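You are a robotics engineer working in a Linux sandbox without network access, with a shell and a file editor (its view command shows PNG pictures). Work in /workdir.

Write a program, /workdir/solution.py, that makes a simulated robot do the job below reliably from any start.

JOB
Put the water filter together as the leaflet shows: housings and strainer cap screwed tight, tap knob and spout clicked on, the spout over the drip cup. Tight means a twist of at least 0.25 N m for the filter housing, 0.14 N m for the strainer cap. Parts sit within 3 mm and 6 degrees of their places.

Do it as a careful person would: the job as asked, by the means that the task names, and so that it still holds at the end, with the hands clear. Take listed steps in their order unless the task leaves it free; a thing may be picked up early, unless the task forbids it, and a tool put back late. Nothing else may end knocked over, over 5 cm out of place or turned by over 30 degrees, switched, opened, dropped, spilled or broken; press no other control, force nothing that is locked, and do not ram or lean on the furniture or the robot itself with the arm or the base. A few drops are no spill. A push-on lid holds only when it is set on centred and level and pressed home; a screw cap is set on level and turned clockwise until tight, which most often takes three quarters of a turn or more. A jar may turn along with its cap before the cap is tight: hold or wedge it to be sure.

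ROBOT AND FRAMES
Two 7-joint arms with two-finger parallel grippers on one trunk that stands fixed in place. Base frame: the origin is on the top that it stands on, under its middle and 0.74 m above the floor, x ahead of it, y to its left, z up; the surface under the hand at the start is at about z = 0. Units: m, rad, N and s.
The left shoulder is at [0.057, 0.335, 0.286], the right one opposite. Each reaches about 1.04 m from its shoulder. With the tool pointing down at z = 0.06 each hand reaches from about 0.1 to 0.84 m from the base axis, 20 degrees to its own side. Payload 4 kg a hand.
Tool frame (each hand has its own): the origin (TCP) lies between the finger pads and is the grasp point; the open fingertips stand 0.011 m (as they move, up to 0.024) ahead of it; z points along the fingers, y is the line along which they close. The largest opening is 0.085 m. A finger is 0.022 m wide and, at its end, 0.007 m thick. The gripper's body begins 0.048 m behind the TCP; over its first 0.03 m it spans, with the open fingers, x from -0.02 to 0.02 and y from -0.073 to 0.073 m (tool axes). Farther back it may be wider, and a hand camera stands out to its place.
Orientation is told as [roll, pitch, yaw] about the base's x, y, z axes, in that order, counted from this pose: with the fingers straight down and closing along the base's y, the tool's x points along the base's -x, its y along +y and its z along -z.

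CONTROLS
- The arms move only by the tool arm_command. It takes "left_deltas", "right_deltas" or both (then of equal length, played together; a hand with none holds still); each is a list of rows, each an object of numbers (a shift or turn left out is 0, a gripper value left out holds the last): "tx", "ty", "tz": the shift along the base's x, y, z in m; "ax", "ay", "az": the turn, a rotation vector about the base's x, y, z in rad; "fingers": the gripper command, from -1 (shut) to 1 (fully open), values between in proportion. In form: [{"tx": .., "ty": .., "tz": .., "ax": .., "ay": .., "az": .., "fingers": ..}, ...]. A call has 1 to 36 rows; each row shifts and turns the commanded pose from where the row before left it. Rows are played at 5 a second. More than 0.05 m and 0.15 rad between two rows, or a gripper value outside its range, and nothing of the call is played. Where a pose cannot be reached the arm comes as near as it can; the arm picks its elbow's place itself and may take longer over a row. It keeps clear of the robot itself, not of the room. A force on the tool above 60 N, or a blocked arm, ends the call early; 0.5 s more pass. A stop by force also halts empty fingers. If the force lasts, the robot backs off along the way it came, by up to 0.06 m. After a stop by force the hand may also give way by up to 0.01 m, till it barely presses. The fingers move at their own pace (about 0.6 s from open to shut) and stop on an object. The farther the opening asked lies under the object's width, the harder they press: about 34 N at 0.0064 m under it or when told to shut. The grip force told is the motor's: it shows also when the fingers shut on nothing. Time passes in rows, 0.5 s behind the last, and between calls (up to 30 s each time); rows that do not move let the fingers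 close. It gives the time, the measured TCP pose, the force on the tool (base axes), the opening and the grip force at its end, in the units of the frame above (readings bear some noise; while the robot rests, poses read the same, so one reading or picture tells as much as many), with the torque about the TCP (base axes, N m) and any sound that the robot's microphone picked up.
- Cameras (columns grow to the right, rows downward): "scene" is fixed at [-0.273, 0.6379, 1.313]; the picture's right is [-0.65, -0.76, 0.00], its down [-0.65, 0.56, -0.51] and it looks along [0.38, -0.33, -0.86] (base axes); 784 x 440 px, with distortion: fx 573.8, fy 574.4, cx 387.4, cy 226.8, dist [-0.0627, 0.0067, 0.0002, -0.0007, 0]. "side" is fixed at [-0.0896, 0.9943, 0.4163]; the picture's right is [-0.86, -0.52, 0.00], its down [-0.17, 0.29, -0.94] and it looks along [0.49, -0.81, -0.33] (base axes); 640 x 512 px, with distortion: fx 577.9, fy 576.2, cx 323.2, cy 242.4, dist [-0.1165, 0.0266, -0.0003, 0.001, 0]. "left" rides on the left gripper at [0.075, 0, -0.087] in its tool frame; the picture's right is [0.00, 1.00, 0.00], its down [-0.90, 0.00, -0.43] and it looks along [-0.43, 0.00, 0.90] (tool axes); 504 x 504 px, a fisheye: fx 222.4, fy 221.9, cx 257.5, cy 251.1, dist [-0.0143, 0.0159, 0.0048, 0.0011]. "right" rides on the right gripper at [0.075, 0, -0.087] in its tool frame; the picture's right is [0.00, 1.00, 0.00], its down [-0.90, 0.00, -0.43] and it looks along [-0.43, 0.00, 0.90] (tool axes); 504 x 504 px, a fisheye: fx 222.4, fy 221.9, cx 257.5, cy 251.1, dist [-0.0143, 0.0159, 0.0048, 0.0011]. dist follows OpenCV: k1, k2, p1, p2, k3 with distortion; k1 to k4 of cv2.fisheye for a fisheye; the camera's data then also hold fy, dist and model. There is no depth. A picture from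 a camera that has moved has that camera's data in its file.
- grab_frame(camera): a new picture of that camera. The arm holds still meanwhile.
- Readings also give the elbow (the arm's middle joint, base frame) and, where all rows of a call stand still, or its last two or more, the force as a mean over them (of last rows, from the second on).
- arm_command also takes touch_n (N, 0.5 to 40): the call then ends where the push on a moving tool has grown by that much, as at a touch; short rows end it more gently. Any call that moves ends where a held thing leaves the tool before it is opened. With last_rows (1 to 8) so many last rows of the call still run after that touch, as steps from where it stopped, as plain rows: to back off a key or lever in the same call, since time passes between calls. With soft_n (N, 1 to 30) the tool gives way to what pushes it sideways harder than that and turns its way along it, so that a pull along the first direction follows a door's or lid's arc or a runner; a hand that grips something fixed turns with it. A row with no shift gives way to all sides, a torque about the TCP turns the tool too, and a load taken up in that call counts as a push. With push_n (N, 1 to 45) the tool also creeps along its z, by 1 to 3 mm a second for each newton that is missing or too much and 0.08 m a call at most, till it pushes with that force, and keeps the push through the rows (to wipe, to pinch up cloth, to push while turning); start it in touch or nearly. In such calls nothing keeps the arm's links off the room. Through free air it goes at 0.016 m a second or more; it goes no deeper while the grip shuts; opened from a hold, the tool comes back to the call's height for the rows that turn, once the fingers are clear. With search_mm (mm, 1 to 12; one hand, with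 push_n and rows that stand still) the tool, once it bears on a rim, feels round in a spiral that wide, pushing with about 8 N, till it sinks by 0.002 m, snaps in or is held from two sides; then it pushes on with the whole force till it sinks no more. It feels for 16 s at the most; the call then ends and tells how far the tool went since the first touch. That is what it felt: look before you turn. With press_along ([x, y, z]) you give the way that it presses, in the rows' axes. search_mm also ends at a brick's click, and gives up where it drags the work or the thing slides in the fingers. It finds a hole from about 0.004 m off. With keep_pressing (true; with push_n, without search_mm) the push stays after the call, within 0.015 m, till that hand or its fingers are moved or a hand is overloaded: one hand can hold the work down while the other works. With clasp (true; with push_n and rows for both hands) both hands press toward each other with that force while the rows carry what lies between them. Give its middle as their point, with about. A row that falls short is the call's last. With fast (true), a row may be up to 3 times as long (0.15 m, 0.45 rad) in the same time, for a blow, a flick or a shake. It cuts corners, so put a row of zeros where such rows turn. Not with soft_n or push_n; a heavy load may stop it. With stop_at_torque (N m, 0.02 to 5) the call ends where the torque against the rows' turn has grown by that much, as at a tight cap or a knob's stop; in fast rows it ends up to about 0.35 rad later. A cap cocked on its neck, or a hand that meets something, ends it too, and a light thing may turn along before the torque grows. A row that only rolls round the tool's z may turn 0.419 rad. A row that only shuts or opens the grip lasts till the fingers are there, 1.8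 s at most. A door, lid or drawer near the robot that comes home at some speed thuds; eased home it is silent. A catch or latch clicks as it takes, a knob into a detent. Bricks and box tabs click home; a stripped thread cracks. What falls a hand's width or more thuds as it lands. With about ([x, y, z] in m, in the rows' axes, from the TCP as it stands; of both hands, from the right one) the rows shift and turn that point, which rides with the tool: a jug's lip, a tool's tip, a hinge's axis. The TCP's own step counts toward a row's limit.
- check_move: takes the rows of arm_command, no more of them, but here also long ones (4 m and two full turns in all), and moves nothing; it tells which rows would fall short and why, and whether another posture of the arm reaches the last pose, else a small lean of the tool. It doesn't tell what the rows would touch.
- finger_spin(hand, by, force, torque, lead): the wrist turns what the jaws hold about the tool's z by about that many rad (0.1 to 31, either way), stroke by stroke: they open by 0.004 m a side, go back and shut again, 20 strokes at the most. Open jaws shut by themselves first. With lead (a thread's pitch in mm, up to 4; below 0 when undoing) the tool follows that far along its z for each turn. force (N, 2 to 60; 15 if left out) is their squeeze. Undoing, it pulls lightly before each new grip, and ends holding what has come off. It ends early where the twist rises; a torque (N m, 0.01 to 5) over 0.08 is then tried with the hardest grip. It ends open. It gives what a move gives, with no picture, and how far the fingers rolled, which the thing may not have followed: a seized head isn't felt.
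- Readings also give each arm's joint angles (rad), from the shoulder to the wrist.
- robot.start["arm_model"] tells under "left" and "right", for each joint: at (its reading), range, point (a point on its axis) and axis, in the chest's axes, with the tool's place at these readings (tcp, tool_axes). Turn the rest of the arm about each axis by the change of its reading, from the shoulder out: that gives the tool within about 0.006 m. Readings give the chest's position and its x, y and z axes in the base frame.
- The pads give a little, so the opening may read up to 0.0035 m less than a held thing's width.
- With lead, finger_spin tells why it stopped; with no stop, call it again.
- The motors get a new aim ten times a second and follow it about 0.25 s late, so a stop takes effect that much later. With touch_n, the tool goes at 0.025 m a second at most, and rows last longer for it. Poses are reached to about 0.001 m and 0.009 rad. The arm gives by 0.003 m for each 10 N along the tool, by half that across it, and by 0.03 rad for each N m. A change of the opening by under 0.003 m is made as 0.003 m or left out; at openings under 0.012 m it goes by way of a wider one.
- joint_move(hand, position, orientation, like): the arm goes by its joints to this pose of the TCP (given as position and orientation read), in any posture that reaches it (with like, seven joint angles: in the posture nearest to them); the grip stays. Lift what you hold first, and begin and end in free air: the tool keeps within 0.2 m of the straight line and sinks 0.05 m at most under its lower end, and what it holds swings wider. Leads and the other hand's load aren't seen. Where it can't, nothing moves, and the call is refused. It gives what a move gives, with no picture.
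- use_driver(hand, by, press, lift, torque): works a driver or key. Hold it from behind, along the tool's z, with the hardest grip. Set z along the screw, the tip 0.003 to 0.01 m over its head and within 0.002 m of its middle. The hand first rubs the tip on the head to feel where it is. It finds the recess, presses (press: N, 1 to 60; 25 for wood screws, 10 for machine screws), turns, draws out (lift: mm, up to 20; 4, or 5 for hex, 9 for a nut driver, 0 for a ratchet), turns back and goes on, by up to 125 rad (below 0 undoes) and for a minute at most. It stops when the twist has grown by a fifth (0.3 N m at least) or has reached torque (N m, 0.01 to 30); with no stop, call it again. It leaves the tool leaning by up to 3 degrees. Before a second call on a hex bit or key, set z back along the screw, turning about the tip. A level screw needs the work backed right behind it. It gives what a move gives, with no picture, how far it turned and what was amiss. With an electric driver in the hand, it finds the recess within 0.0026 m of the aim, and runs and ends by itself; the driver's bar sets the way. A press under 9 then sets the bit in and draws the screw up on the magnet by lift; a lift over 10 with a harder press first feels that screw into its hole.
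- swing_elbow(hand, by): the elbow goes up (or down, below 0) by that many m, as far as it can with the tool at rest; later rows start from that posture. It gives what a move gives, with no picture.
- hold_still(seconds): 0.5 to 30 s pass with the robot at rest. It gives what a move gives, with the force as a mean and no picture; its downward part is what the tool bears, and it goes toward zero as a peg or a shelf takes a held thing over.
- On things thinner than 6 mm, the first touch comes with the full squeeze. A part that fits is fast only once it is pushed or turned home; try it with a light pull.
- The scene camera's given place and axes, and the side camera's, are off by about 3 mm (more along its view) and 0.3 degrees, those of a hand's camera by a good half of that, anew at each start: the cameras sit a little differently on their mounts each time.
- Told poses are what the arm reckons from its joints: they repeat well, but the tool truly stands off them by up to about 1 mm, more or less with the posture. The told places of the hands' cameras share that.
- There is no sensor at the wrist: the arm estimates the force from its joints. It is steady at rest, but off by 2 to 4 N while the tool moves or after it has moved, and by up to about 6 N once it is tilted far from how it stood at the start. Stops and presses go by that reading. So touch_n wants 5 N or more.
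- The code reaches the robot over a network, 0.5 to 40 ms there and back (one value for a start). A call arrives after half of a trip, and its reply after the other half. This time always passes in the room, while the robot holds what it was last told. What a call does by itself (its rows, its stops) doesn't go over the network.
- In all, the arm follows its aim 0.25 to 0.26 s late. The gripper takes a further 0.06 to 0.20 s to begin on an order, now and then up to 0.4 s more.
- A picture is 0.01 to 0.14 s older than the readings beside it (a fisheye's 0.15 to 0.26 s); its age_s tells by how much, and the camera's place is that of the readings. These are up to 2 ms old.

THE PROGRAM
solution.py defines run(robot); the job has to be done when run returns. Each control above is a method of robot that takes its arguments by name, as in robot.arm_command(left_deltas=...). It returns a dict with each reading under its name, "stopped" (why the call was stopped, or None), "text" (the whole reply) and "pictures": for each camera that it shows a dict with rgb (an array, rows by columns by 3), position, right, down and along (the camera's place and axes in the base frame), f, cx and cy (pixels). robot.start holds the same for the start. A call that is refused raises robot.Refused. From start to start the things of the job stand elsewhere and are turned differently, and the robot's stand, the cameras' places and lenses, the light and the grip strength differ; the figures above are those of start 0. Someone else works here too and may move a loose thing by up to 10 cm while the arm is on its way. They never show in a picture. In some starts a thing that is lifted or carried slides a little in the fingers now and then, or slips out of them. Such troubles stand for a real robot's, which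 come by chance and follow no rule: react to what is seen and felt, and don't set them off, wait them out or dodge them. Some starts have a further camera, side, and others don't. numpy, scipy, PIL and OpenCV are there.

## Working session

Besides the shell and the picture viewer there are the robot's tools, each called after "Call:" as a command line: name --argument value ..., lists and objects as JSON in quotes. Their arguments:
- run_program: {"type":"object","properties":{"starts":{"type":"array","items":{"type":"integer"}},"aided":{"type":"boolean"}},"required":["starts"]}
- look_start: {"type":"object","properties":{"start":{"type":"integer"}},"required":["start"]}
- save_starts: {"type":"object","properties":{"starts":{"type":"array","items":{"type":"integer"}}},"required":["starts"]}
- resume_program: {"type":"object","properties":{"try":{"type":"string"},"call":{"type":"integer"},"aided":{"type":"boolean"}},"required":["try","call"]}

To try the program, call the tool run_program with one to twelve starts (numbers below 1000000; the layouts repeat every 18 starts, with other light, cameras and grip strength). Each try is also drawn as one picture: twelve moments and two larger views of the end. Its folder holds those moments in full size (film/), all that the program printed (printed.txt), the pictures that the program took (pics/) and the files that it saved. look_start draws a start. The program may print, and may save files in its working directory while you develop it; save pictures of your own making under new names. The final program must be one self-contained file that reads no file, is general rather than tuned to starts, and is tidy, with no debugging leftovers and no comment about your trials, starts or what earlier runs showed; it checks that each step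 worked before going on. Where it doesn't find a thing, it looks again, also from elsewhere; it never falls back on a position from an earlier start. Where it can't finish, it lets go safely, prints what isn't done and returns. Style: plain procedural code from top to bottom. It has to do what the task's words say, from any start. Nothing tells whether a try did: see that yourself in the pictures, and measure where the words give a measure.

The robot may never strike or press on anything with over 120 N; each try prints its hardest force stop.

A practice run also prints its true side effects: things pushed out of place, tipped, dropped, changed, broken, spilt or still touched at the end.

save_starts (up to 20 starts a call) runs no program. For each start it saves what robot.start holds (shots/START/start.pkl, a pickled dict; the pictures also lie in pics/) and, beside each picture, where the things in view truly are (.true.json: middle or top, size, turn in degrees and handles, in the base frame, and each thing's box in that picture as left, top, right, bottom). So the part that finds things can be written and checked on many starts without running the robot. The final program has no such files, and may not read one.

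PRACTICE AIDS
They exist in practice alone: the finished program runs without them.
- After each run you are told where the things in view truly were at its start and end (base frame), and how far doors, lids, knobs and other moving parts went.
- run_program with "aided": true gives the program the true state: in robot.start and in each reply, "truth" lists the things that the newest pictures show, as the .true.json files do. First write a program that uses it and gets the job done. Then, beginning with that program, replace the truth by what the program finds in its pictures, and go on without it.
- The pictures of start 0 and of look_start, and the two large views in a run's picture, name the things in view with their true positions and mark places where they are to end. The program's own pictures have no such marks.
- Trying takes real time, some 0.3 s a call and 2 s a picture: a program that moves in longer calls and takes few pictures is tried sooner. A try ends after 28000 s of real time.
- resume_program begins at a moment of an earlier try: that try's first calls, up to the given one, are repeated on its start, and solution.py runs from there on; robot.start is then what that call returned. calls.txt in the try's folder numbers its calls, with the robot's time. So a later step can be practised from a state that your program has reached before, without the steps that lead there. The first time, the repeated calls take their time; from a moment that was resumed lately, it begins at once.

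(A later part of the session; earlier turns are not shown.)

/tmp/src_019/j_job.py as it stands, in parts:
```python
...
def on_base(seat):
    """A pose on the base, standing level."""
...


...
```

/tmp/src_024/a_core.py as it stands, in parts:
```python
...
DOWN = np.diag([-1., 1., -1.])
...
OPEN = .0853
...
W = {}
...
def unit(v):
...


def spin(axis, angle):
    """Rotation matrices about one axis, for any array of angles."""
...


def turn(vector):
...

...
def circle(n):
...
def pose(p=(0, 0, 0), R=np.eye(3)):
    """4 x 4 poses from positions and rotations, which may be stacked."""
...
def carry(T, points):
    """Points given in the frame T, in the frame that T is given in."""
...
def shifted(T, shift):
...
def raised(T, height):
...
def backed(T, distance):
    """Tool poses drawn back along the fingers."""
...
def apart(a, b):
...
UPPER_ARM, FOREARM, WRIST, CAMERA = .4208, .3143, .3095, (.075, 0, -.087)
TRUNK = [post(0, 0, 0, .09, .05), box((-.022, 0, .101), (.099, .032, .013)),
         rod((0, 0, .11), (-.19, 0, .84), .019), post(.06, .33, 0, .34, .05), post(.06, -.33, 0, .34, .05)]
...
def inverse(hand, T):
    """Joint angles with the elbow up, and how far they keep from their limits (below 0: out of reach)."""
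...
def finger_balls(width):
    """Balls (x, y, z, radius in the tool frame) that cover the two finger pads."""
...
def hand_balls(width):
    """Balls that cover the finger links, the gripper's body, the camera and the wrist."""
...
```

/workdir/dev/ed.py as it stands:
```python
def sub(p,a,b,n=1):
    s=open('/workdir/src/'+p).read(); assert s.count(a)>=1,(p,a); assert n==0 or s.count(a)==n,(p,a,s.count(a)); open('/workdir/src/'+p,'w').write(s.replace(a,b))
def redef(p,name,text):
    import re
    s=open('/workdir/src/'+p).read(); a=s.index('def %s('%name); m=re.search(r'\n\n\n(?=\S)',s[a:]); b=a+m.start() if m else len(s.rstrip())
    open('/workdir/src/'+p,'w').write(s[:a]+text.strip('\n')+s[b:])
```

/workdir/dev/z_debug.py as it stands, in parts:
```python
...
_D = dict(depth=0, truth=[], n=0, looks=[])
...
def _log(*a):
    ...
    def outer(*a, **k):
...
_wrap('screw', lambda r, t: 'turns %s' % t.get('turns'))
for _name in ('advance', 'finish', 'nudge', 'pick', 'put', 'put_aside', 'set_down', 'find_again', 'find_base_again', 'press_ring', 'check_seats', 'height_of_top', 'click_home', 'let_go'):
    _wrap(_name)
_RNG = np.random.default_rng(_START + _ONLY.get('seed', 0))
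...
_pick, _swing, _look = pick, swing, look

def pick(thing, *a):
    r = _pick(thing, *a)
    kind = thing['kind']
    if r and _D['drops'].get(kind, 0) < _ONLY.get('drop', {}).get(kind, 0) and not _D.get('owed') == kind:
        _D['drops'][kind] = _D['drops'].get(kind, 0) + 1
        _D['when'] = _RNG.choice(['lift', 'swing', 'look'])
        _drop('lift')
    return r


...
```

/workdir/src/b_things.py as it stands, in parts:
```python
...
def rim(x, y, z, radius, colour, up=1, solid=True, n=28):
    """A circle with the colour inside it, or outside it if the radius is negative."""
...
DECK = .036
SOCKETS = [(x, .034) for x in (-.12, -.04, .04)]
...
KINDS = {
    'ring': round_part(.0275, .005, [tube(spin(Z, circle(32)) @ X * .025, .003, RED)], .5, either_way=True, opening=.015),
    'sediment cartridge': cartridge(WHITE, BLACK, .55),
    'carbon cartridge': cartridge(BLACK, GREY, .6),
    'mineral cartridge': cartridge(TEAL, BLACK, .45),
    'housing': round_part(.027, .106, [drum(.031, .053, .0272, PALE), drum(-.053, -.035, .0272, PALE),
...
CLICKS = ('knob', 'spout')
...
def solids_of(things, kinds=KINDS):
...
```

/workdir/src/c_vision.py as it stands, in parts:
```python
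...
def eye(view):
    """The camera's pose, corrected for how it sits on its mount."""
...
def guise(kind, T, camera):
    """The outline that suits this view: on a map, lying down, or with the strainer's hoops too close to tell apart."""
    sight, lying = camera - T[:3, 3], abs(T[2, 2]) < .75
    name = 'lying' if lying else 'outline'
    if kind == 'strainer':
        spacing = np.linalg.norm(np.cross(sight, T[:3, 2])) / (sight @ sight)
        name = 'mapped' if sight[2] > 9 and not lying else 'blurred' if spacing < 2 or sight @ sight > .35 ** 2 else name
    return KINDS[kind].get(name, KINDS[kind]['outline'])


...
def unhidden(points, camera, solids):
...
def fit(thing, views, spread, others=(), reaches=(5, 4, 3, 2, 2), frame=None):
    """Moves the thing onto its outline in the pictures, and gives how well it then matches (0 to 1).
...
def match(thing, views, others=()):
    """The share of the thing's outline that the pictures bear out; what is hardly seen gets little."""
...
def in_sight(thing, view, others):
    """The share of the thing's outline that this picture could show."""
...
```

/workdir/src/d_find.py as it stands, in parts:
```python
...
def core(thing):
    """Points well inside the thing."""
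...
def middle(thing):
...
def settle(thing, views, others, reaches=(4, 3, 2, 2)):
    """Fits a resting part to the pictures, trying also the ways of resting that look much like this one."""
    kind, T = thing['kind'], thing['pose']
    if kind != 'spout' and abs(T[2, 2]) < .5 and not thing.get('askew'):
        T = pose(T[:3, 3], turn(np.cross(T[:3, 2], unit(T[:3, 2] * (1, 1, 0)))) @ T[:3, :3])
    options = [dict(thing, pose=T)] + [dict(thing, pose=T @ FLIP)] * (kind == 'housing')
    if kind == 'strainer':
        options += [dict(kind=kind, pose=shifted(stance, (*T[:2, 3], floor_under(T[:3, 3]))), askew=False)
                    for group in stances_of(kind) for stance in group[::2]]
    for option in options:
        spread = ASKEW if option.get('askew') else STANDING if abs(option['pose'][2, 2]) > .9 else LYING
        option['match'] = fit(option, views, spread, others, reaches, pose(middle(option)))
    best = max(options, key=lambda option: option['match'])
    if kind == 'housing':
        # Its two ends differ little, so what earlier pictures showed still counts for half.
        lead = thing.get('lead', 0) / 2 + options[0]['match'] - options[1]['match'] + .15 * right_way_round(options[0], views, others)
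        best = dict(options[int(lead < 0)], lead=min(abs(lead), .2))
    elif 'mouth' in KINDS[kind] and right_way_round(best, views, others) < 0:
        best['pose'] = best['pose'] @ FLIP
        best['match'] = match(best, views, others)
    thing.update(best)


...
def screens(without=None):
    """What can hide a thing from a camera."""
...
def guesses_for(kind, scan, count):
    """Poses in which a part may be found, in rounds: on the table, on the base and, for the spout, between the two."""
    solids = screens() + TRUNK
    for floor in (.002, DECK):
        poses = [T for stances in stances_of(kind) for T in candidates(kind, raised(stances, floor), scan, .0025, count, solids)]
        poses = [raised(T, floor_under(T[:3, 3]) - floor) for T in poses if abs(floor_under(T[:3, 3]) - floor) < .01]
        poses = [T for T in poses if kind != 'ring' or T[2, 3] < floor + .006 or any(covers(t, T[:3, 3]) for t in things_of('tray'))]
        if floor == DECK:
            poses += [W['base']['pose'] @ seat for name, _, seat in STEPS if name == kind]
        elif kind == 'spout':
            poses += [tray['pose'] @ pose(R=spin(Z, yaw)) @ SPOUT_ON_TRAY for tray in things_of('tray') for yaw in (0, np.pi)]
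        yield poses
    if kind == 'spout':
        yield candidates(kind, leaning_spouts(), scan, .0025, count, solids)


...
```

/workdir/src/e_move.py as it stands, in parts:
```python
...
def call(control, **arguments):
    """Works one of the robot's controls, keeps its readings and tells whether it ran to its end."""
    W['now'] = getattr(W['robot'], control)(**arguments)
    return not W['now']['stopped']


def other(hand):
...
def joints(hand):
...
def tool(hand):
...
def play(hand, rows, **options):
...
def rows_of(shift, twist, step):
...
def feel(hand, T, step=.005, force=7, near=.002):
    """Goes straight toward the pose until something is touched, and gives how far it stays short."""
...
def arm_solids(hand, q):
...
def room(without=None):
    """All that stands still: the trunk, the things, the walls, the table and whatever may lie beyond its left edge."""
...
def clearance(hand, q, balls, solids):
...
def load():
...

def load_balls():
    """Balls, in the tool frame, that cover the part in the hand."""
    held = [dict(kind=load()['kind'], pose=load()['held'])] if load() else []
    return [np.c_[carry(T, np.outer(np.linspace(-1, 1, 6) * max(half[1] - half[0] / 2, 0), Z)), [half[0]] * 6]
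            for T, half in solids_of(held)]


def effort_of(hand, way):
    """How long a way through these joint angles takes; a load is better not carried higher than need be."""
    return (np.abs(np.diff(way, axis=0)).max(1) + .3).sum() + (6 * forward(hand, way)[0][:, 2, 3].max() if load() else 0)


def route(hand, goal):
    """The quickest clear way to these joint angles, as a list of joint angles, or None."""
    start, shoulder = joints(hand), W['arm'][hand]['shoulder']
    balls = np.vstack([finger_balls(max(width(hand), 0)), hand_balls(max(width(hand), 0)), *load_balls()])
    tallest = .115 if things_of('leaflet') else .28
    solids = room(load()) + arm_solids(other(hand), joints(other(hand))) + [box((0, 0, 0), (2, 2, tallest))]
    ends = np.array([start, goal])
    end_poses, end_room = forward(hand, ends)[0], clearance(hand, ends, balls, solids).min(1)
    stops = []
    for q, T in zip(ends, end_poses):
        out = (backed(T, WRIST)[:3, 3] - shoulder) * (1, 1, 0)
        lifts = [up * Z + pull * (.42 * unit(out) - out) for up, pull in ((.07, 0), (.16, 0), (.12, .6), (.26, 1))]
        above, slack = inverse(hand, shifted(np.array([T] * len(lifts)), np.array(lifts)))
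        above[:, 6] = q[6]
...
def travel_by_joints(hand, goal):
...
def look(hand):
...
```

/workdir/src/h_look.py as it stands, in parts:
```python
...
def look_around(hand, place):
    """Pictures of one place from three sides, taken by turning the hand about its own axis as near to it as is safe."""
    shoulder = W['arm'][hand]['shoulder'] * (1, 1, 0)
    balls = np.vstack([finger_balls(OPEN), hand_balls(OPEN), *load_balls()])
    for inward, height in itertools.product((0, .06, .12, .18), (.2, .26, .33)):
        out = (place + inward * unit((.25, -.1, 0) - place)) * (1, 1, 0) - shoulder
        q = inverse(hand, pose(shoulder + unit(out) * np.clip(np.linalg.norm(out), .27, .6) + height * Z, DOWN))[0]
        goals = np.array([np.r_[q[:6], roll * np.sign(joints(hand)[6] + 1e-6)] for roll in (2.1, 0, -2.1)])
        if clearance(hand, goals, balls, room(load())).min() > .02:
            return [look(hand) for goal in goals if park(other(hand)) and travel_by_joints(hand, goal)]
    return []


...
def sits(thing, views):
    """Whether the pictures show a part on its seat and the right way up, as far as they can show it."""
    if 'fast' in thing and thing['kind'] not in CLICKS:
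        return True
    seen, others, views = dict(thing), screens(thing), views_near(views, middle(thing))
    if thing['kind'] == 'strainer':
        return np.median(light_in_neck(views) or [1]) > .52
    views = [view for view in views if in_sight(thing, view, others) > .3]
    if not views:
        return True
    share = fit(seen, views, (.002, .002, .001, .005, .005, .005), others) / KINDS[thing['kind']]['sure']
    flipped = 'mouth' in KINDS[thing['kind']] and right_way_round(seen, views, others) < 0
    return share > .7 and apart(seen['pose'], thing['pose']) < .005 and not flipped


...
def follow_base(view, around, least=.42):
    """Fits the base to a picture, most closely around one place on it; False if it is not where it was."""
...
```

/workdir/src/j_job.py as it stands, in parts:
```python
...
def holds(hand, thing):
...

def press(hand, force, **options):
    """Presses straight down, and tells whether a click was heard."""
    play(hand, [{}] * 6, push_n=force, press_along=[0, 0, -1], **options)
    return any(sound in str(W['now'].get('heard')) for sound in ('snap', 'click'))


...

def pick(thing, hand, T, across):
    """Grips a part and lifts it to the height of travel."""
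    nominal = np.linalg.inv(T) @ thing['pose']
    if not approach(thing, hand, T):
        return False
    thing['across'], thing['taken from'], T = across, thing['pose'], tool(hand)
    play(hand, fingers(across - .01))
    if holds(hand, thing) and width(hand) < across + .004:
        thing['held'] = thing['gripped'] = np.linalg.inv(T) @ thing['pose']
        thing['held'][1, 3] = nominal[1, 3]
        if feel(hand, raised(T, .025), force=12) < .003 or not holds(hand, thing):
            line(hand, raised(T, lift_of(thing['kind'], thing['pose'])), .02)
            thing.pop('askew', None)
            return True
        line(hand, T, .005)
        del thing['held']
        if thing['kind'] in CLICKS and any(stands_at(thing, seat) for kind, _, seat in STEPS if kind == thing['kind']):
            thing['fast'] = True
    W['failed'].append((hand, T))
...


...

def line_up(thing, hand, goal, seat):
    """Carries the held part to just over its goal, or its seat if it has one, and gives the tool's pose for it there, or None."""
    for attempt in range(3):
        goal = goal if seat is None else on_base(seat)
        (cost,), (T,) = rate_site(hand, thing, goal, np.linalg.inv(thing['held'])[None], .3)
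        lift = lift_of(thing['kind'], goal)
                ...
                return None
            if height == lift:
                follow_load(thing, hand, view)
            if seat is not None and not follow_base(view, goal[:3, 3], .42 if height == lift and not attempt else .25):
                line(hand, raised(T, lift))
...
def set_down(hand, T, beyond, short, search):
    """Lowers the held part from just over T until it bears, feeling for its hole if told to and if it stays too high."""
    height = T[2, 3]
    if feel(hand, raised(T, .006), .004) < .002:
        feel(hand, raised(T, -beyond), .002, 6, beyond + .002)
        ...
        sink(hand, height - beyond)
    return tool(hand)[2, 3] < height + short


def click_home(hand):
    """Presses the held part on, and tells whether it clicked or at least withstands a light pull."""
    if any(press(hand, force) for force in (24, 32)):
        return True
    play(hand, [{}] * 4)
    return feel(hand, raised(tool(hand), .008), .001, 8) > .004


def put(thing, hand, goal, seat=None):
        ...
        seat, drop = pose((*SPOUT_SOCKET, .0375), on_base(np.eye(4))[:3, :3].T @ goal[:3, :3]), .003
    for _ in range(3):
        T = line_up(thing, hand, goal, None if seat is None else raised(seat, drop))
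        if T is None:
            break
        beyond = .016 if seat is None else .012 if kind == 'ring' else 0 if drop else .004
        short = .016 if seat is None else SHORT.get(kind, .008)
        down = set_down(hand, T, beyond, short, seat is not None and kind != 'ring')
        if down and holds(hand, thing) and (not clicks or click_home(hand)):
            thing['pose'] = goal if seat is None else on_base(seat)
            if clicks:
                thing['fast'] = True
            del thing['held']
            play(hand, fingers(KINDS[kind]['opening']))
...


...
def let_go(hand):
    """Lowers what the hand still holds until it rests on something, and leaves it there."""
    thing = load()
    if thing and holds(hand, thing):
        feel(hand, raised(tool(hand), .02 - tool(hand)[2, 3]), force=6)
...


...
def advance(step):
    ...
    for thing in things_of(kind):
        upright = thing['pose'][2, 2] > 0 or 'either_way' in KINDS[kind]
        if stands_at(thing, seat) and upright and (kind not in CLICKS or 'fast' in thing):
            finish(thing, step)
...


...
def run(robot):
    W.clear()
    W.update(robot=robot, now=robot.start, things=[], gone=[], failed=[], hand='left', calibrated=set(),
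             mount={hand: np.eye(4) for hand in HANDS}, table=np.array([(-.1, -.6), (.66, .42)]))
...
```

```bash
cd /workdir; grep -h "<follow_load" runs/024_start*/log.txt | sed 's/^ *[0-9.]* *//' | awk '{k=substr($3,1,4); m=$NF; if (m ~ /\]$/) m=$(NF-2); print k, m}' | sort | awk '{a[$1]=a[$1]" "$2} END{for(k in a) print k, a[k]}' | sed 's/m0//g'
```

```text
stra  .11 .46 .49 .51 .54 .55 .56 .58 .61 .65 .67 .68
cup@  .12 .16 .21 .23 .52 .54 .55 .56 .57 .58 .58 .63 .67 .69 .69 .71
hous  .07 .11 .11 .14 .16 .21 .22 .24 .24 .25 .25 .25 .26 .26 .26 .27 .27 .29 .30 .32 .32 .33 .40 .61 .62 .63 .63 .64 .66 .66 .67 .67 .68 .68 .69 .70 .71 .71 .71 .72 .73 .77 .78 .78 .79 .79 .83
carb  .02 .02 .62 .69 .70 .70 .71 .73 .79 .79 .80
ring  .02 .55 .70 .71 .72 .73 .73 .74 .74 .74 .75 .75 .76 .77 .77 .77 .77 .78 .78 .78 .78 .78 .78 .78 .79 .79 .79 .80 .80 .80 .80 .80 .81 .81 .81 .82 .82 .83
mine  .59 .59 .61 .62 .62 .63 .63 .64 .66 .67 .70
cap@  .19 .20 .28 .58 .61 .62 .63 .65 .65 .66 .67 .67 .71 .71 .72 .72 .73 .76
knob  .52 .58 .62 .63 .64 .64 .66 .66 .68 .70 .73
spou  .21 .25 .27 .27 .31 .46 .48 .51 .51 .52 .52 .52 .56
sedi  .52 .54 .55 .61 .62 .65 .66 .68 .70 .73 .77
```

```bash
cd /workdir; cat > /tmp/e2.py <<'EOF'
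exec(open('/workdir/dev/ed.py').read())
# --- the load belongs to one hand
redef('e_move.py','load','''def load(hand):
    return next((thing for thing in W['things'] if 'held' in thing and hand == W['hand']), None)
''')
redef('e_move.py','load_balls','''def load_balls(hand):
    """Balls, in the tool frame, that cover the part in this hand."""
    held = [dict(load(hand), pose=load(hand)['held'])] if load(hand) else []
    return [np.c_[carry(T, np.outer(np.linspace(-1, 1, 6) * max(half[1] - half[0] / 2, 0), Z)), [half[0]] * 6]
            for T, half in solids_of(held)]
''')
sub('e_move.py',"if load() else 0)","if load(hand) else 0)")
sub('e_move.py',"*load_balls()])","*load_balls(hand)])")
sub('e_move.py',"room(load()) + arm","room(load(hand)) + arm")
sub('h_look.py',"*load_balls()])","*load_balls(hand)])")
sub('h_look.py',"room(load())).min()","room(load(hand))).min()")
sub('j_job.py',"    thing = load()\n","    thing = load(hand)\n")
sub('c_vision.py','''    """The outline that suits this view: on a map, lying down, or with the strainer's hoops too close to tell apart."""
    sight, lying = camera - T[:3, 3], abs(T[2, 2]) < .75
    name = 'lying' if lying else 'outline'
''','''    """The outline that suits this view: on a map, from the side, or with the strainer's hoops too close to tell apart."""
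    sight, lying = camera - T[:3, 3], abs(T[2, 2]) < .75
    name = 'side' if lying or (kind == 'spout' and T[2, 3] > .1 and unit(sight)[2] < .8) else 'outline'
''')
sub('b_things.py',"lying=","side=",2)
redef('h_look.py','follow_load','''def look_from_side(thing, hand):
    """The free hand's picture of the held part, taken across the pads as nearly as there is room for, in a list."""
    free, place = other(hand), middle(thing)
    R = np.array([spin(Z, heading) @ spin(Y, lean) @ spin(Z, roll) @ DOWN
                  for heading, lean, roll in itertools.product(circle(24), (1.3, 1.1, .9), circle(4))])
    T = pose(place - R @ (CAMERA + .26 * Z), R)
    goals, slack = inverse(free, T)
    holder = arm_solids(hand, joints(hand)) + arm_solids(hand, inverse(hand, raised(tool(hand), -.12))[0])
    space = clearance(free, goals, np.vstack([finger_balls(OPEN), hand_balls(OPEN)]), room() + holder).min(1)
    cameras = carry(T, [CAMERA])[:, 0]
    cost = np.abs(goals - joints(free)).max(1) - 4 * np.abs(R[:, :, 2] @ tool(hand)[:3, 1]) - 20 * space
    usable = [i for i in np.argsort(cost) if slack[i] > .1 and space[i] > .03
              and unhidden(place[None], cameras[i], screens(thing) + TRUNK).all()]
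    return [look(free)] if any(travel_by_joints(free, goals[i]) for i in usable[:3]) else []


def follow_load(thing, hand, views):
    """Fits the held part to pictures, and tells whether they show it as it was gripped.

    It may have slid down or swung between the pads, but that has to show clearly.
    """
    T, kind = tool(hand), thing['kind']
    pads, others, sure = backed(T, -.015), screens(thing), KINDS[kind]['sure']
    turns = {'ring': (.1, .05, .05), 'spout': (.03, .03, .05)}.get(kind, (.004, .03, .004))
    thing['pose'] = T @ thing['gripped']
    gripped, shown = core(thing), sum(in_sight(thing, view, others) for view in views) + .01
    options = [(max(.5 * sure, match(thing, views, others)), thing['pose'])]
    downs = unit(-np.array([T[2, :3], thing['gripped'][:3, :3] @ thing['taken from'][2, :3]]) * (1, 0, 1))
    slides = [0 * Z] + [length * down for down in downs[:1 + (downs[0] @ downs[1] < .95)] for length in (.006, .011, .016)]
    for slide, angle in itertools.product(slides, (0, .15, -.15, .35, -.35)):
        slid = dict(thing, pose=shifted(thing['pose'], T[:3, :3] @ slide))
        seen = dict(thing, pose=pads @ pose(R=spin(X if kind == 'ring' else Y, angle)) @ np.linalg.inv(pads) @ slid['pose'])
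        share = fit(seen, views, (.001, .001, .001, *turns), others, (7, 5, 3, 2, 2), pads)
        # A pose gains nothing by hiding the edges that do not match.
        share -= max(0, share - .4 * sure) * max(0, 1 - sum(in_sight(seen, view, others) for view in views) / shown)
        moved = np.linalg.norm(core(seen) - core(slid), axis=1).max()
        options.append((share - (.1 * slide.any() + .3 * moved / (moved + .008)) / len(views) ** 2, seen['pose']))
        if len(options) == 2 and len(views) == 1 and options[1][0] > .9 * sure:
            break
    share, thing['pose'] = max(options, key=lambda option: option[0])
    thing['held'] = np.linalg.inv(T) @ thing['pose']
    return share > .6 * sure and np.linalg.norm(core(thing) - gripped, axis=1).max() < .007
''')
sub('j_job.py',"def line_up(thing, hand, goal, seat):","def line_up(thing, hand, goal, seat, again):")
sub('j_job.py',"""            if height == lift:
                follow_load(thing, hand, view)
""","""            if height == lift and (not follow_load(thing, hand, [view]) or thing['kind'] == 'spout' or again or attempt):
                follow_load(thing, hand, look_from_side(thing, hand) + [look(hand)])
""")
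sub('j_job.py',"""    for _ in range(3):
        T = line_up(thing, hand, goal, None if seat is None else raised(seat, drop))
""","""    for attempt in range(3):
        T = line_up(thing, hand, goal, None if seat is None else raised(seat, drop), attempt > 0)
""")
# --- rings
sub('j_job.py',"beyond = .016 if seat is None else .012 if kind == 'ring' else 0 if drop else .004","beyond = .016 if seat is None else 0 if drop and kind != 'ring' else .004")
sub('j_job.py',"""        if down and holds(hand, thing) and (not clicks or click_home(hand)):
""","""        if down and kind == 'ring' and seat is not None:
            centre_ring(thing, hand, seat)
        if down and holds(hand, thing) and (not clicks or click_home(hand)):
""")
sub('j_job.py',"def click_home(hand):",'''def centre_ring(ring, hand, seat):
    """Looks at the held ring just over its socket and shifts it until the two are concentric, or it would hang on the rim."""
    for _ in range(4):
        view = look(hand)
        ring['pose'] = tool(hand) @ ring['held']
        follow_base(view, ring['pose'][:3, 3], .25)
        share = fit(ring, [view], (.002, .002, .0003, .02, .02, .02), screens(ring))
        miss = (on_base(seat) - ring['pose'])[:3, 3] * (1, 1, 0)
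        if share < KINDS['ring']['sure'] or not .0004 < np.linalg.norm(miss) < .005:
            break
        play(hand, rows_of(miss, 0 * Z, .002))


def click_home(hand):''')
sub('j_job.py',"""        upright = thing['pose'][2, 2] > 0 or 'either_way' in KINDS[kind]
""","""        upright = (abs(thing['pose'][2, 2]) if 'either_way' in KINDS[kind] else thing['pose'][2, 2]) > .98
""")
sub('d_find.py',"""        elif kind == 'spout':
            poses += [tray""","""        if floor == DECK and kind == 'ring':
            poses += [W['base']['pose'] @ pose((*place, .0475), turn(.36 * axis)) for place in SOCKETS for axis in spin(Z, circle(8)) @ X]
        if floor < DECK and kind == 'spout':
            poses += [tray""")
# --- clicks
sub('e_move.py',"""    return not W['now']['stopped']
""","""    W['clicked'] |= any(sound in str(W['now'].get('heard')) for sound in ('snap', 'click'))
    return not W['now']['stopped']
""")
redef('j_job.py','press','''def press(hand, force, **options):
    play(hand, [{}] * 6, push_n=force, press_along=[0, 0, -1], **options)
''')
redef('j_job.py','click_home','''def click_home(hand):
    """Presses the held part on, and tells whether it clicked or at least withstands a light pull."""
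    for force in (24, 32):
        if not W['clicked']:
            press(hand, force)
    return W['clicked'] or (play(hand, [{}] * 4) and feel(hand, raised(tool(hand), .008), .001, 8) > .004)
''')
sub('j_job.py',"""    height = T[2, 3]
    if feel""","""    height, W['clicked'] = T[2, 3], False
    if feel""")
sub('j_job.py',"""            if clicks:
                thing['fast'] = True
""","""            if clicks:
                thing.update(fast=True, heard=W['clicked'])
""")
sub('j_job.py',"hand='left', calibrated=set(),","hand='left', calibrated=set(), clicked=False,")
sub('h_look.py',"""    if 'fast' in thing and thing['kind'] not in CLICKS:
""","""    if 'fast' in thing and (thing['kind'] not in CLICKS or thing.get('heard')):
""")
sub('h_look.py',"return share > .7 and apart","return share > (.6 if thing['kind'] == 'spout' else .7) and apart")
# --- single pictures cannot tell much about height and lean
sub('d_find.py',"""        option['match'] = fit(option, views, spread, others, reaches, pose(middle(option)))
""","""        if len(views) == 1:
            spread = np.minimum(spread, (1, 1, .001, .03, .03, 1))
        option['match'] = fit(option, views, spread, others, reaches, pose(middle(option)))
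""")
EOF
python /tmp/e2.py; grep -n "load()" src/*.py dev/*.py | head -20; grep -h "HEARD" runs/024_start*/log.txt | sed 's/.*HEARD//' | sort | uniq -c; grep -n "'lying'" src/*.py dev/*.py
```

```text
dev/t25.py:13:            v=load_look(run,n); h=load(); M.clear()
dev/t31.py:7:        if 'base' not in W or load(): continue
dev/t36.py:5:    run,n=a.split(':'); v=load_look(run,int(n)); h=load(); T0=tool(v['hand'])@h['held']; o=screens(h)
dev/t37.py:11:        W.clear(); W.update(state); W['now']=rd; h=load(); T0=tool(hand)@h['held']
dev/t38.py:13:    v=load_look(run,n); h=load(); h.setdefault('gripped',h['held']); T0=tool(v['hand'])@h['held']; o=screens(h)
dev/t41.py:7:    v=load_look(run,n); h=load(); o=screens(h); r=[]
dev/t50.py:4:run,n=sys.argv[1].split(':'); v=load_look(run,int(n)); h=load(); T=tool(v['hand']); o=screens(h); pads=backed(T,-.015); P0=T@h['held']
dev/t51.py:5:    pic,hand,rd,state,tr=pickle.load(open('/workdir/runs/%s/looks/%03d.pkl'%(run,n),'rb')); W.clear(); W.update(state); W['now']=rd; h=load(); T=tool(hand); P=T@h['held']
dev/t52.py:5:    run,n=a.split(':'); v=load_look(run,int(n)); h=load(); h.setdefault('gripped',h['held']); o=screens(h); P0=tool(v['hand'])@h['held']; a0=dict(h,pose=P0); follow_load(h,v['hand'],v)
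dev/t54.py:5:    run,n=a.split(':'); v=load_look(run,int(n)); h=load(); o=screens(h); P0=tool(v['hand'])@h['gripped']; follow_load(h,v['hand'],v)
dev/t55.py:10:        v1=load_look(run,n1); v0=load_look(run,n0); h=load(); hand=m.group(1); T=tool(hand)
dev/t56.py:11:        v1=load_look(run,n1); v0=load_look(run,n0); h=load(); hand=m.group(1); T=tool(hand)
dev/z_debug.py:146:    thing = load()
dev/z_debug.py:168:    if load() and _D['when'] == 'swing' and hand == W['hand']:
     19  snap
dev/t12.py:8:    print(k,'lying' if abs(T[2,2])<.5 else 'up   ','floor',floor_under(T[:3,3]),'%.2f'%m0,e,'settle %.2f'%t['match'],abs(t['pose'][2,2]).round(),[round(float(np.linalg.norm(v['told'][:3,3]-T[:3,3])),2) for v in vs],[round(float(match(t,[v],screens(t))),2) for v in vs])
dev/t33.py:17:        r=R[R[:,0]==up]; g=r[r[:,1]>0]; print(SP,FAR,'up' if up else 'lying',len(r),'wrong',len(r)-len(g),r[r[:,1]==0][:,3],'err',np.percentile(g[:,2],[50,90,100]),'match',np.percentile(g[:,3],[0,10,50]),flush=True)
```

```bash
cd /workdir; python - <<'EOF'
exec(open('/workdir/dev/ed.py').read())
sub('j_job.py',"    return tool(hand)[2, 3] < height + short\n","    return tool(hand)[2, 3] < height + short or W['clicked']\n")
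s=open('dev/z_debug.py').read()
s=s.replace("thing = load()","thing = load(W['hand'])").replace("if load() and","if load(hand) and")
s=s.replace("'click_home', 'let_go')","'click_home', 'let_go', 'centre_ring', 'look_from_side')")
s=s.replace("""def pick(thing, *a):
    r = _pick(thing, *a)
    kind = thing['kind']
""","""def pick(thing, hand, T, across):
    kind, fake = thing['kind'], np.eye(4)
    if _ONLY.get('slide', {}).get(kind, 0) > _D.get('slid', 0):
        pads = pose((0, 0, .015))
        s, a = _RNG.uniform(.004, .014), _RNG.uniform(-.17, .17)
        fake = pads @ pose((0, 0, -s), spin(Y, a)) @ np.linalg.inv(pads)
        _log('FAKE SLIDE %.1f mm %.1f deg' % (1000 * s, np.degrees(a)))
    r = _pick(thing, hand, T @ fake, across)
    if r and fake[2, 3]:
        _D['slid'] = _D.get('slid', 0) + 1
        thing['true grip'] = thing['held']
        thing['held'] = thing['gripped'] = fake @ thing['held']
""")
open('dev/z_debug.py','w').write(s)
EOF
dev/build.sh "{'limit':700,'steps':[0,1,2,13],'slide':{'spout':1},'seed':0}"
```

```text
2062 lines
```

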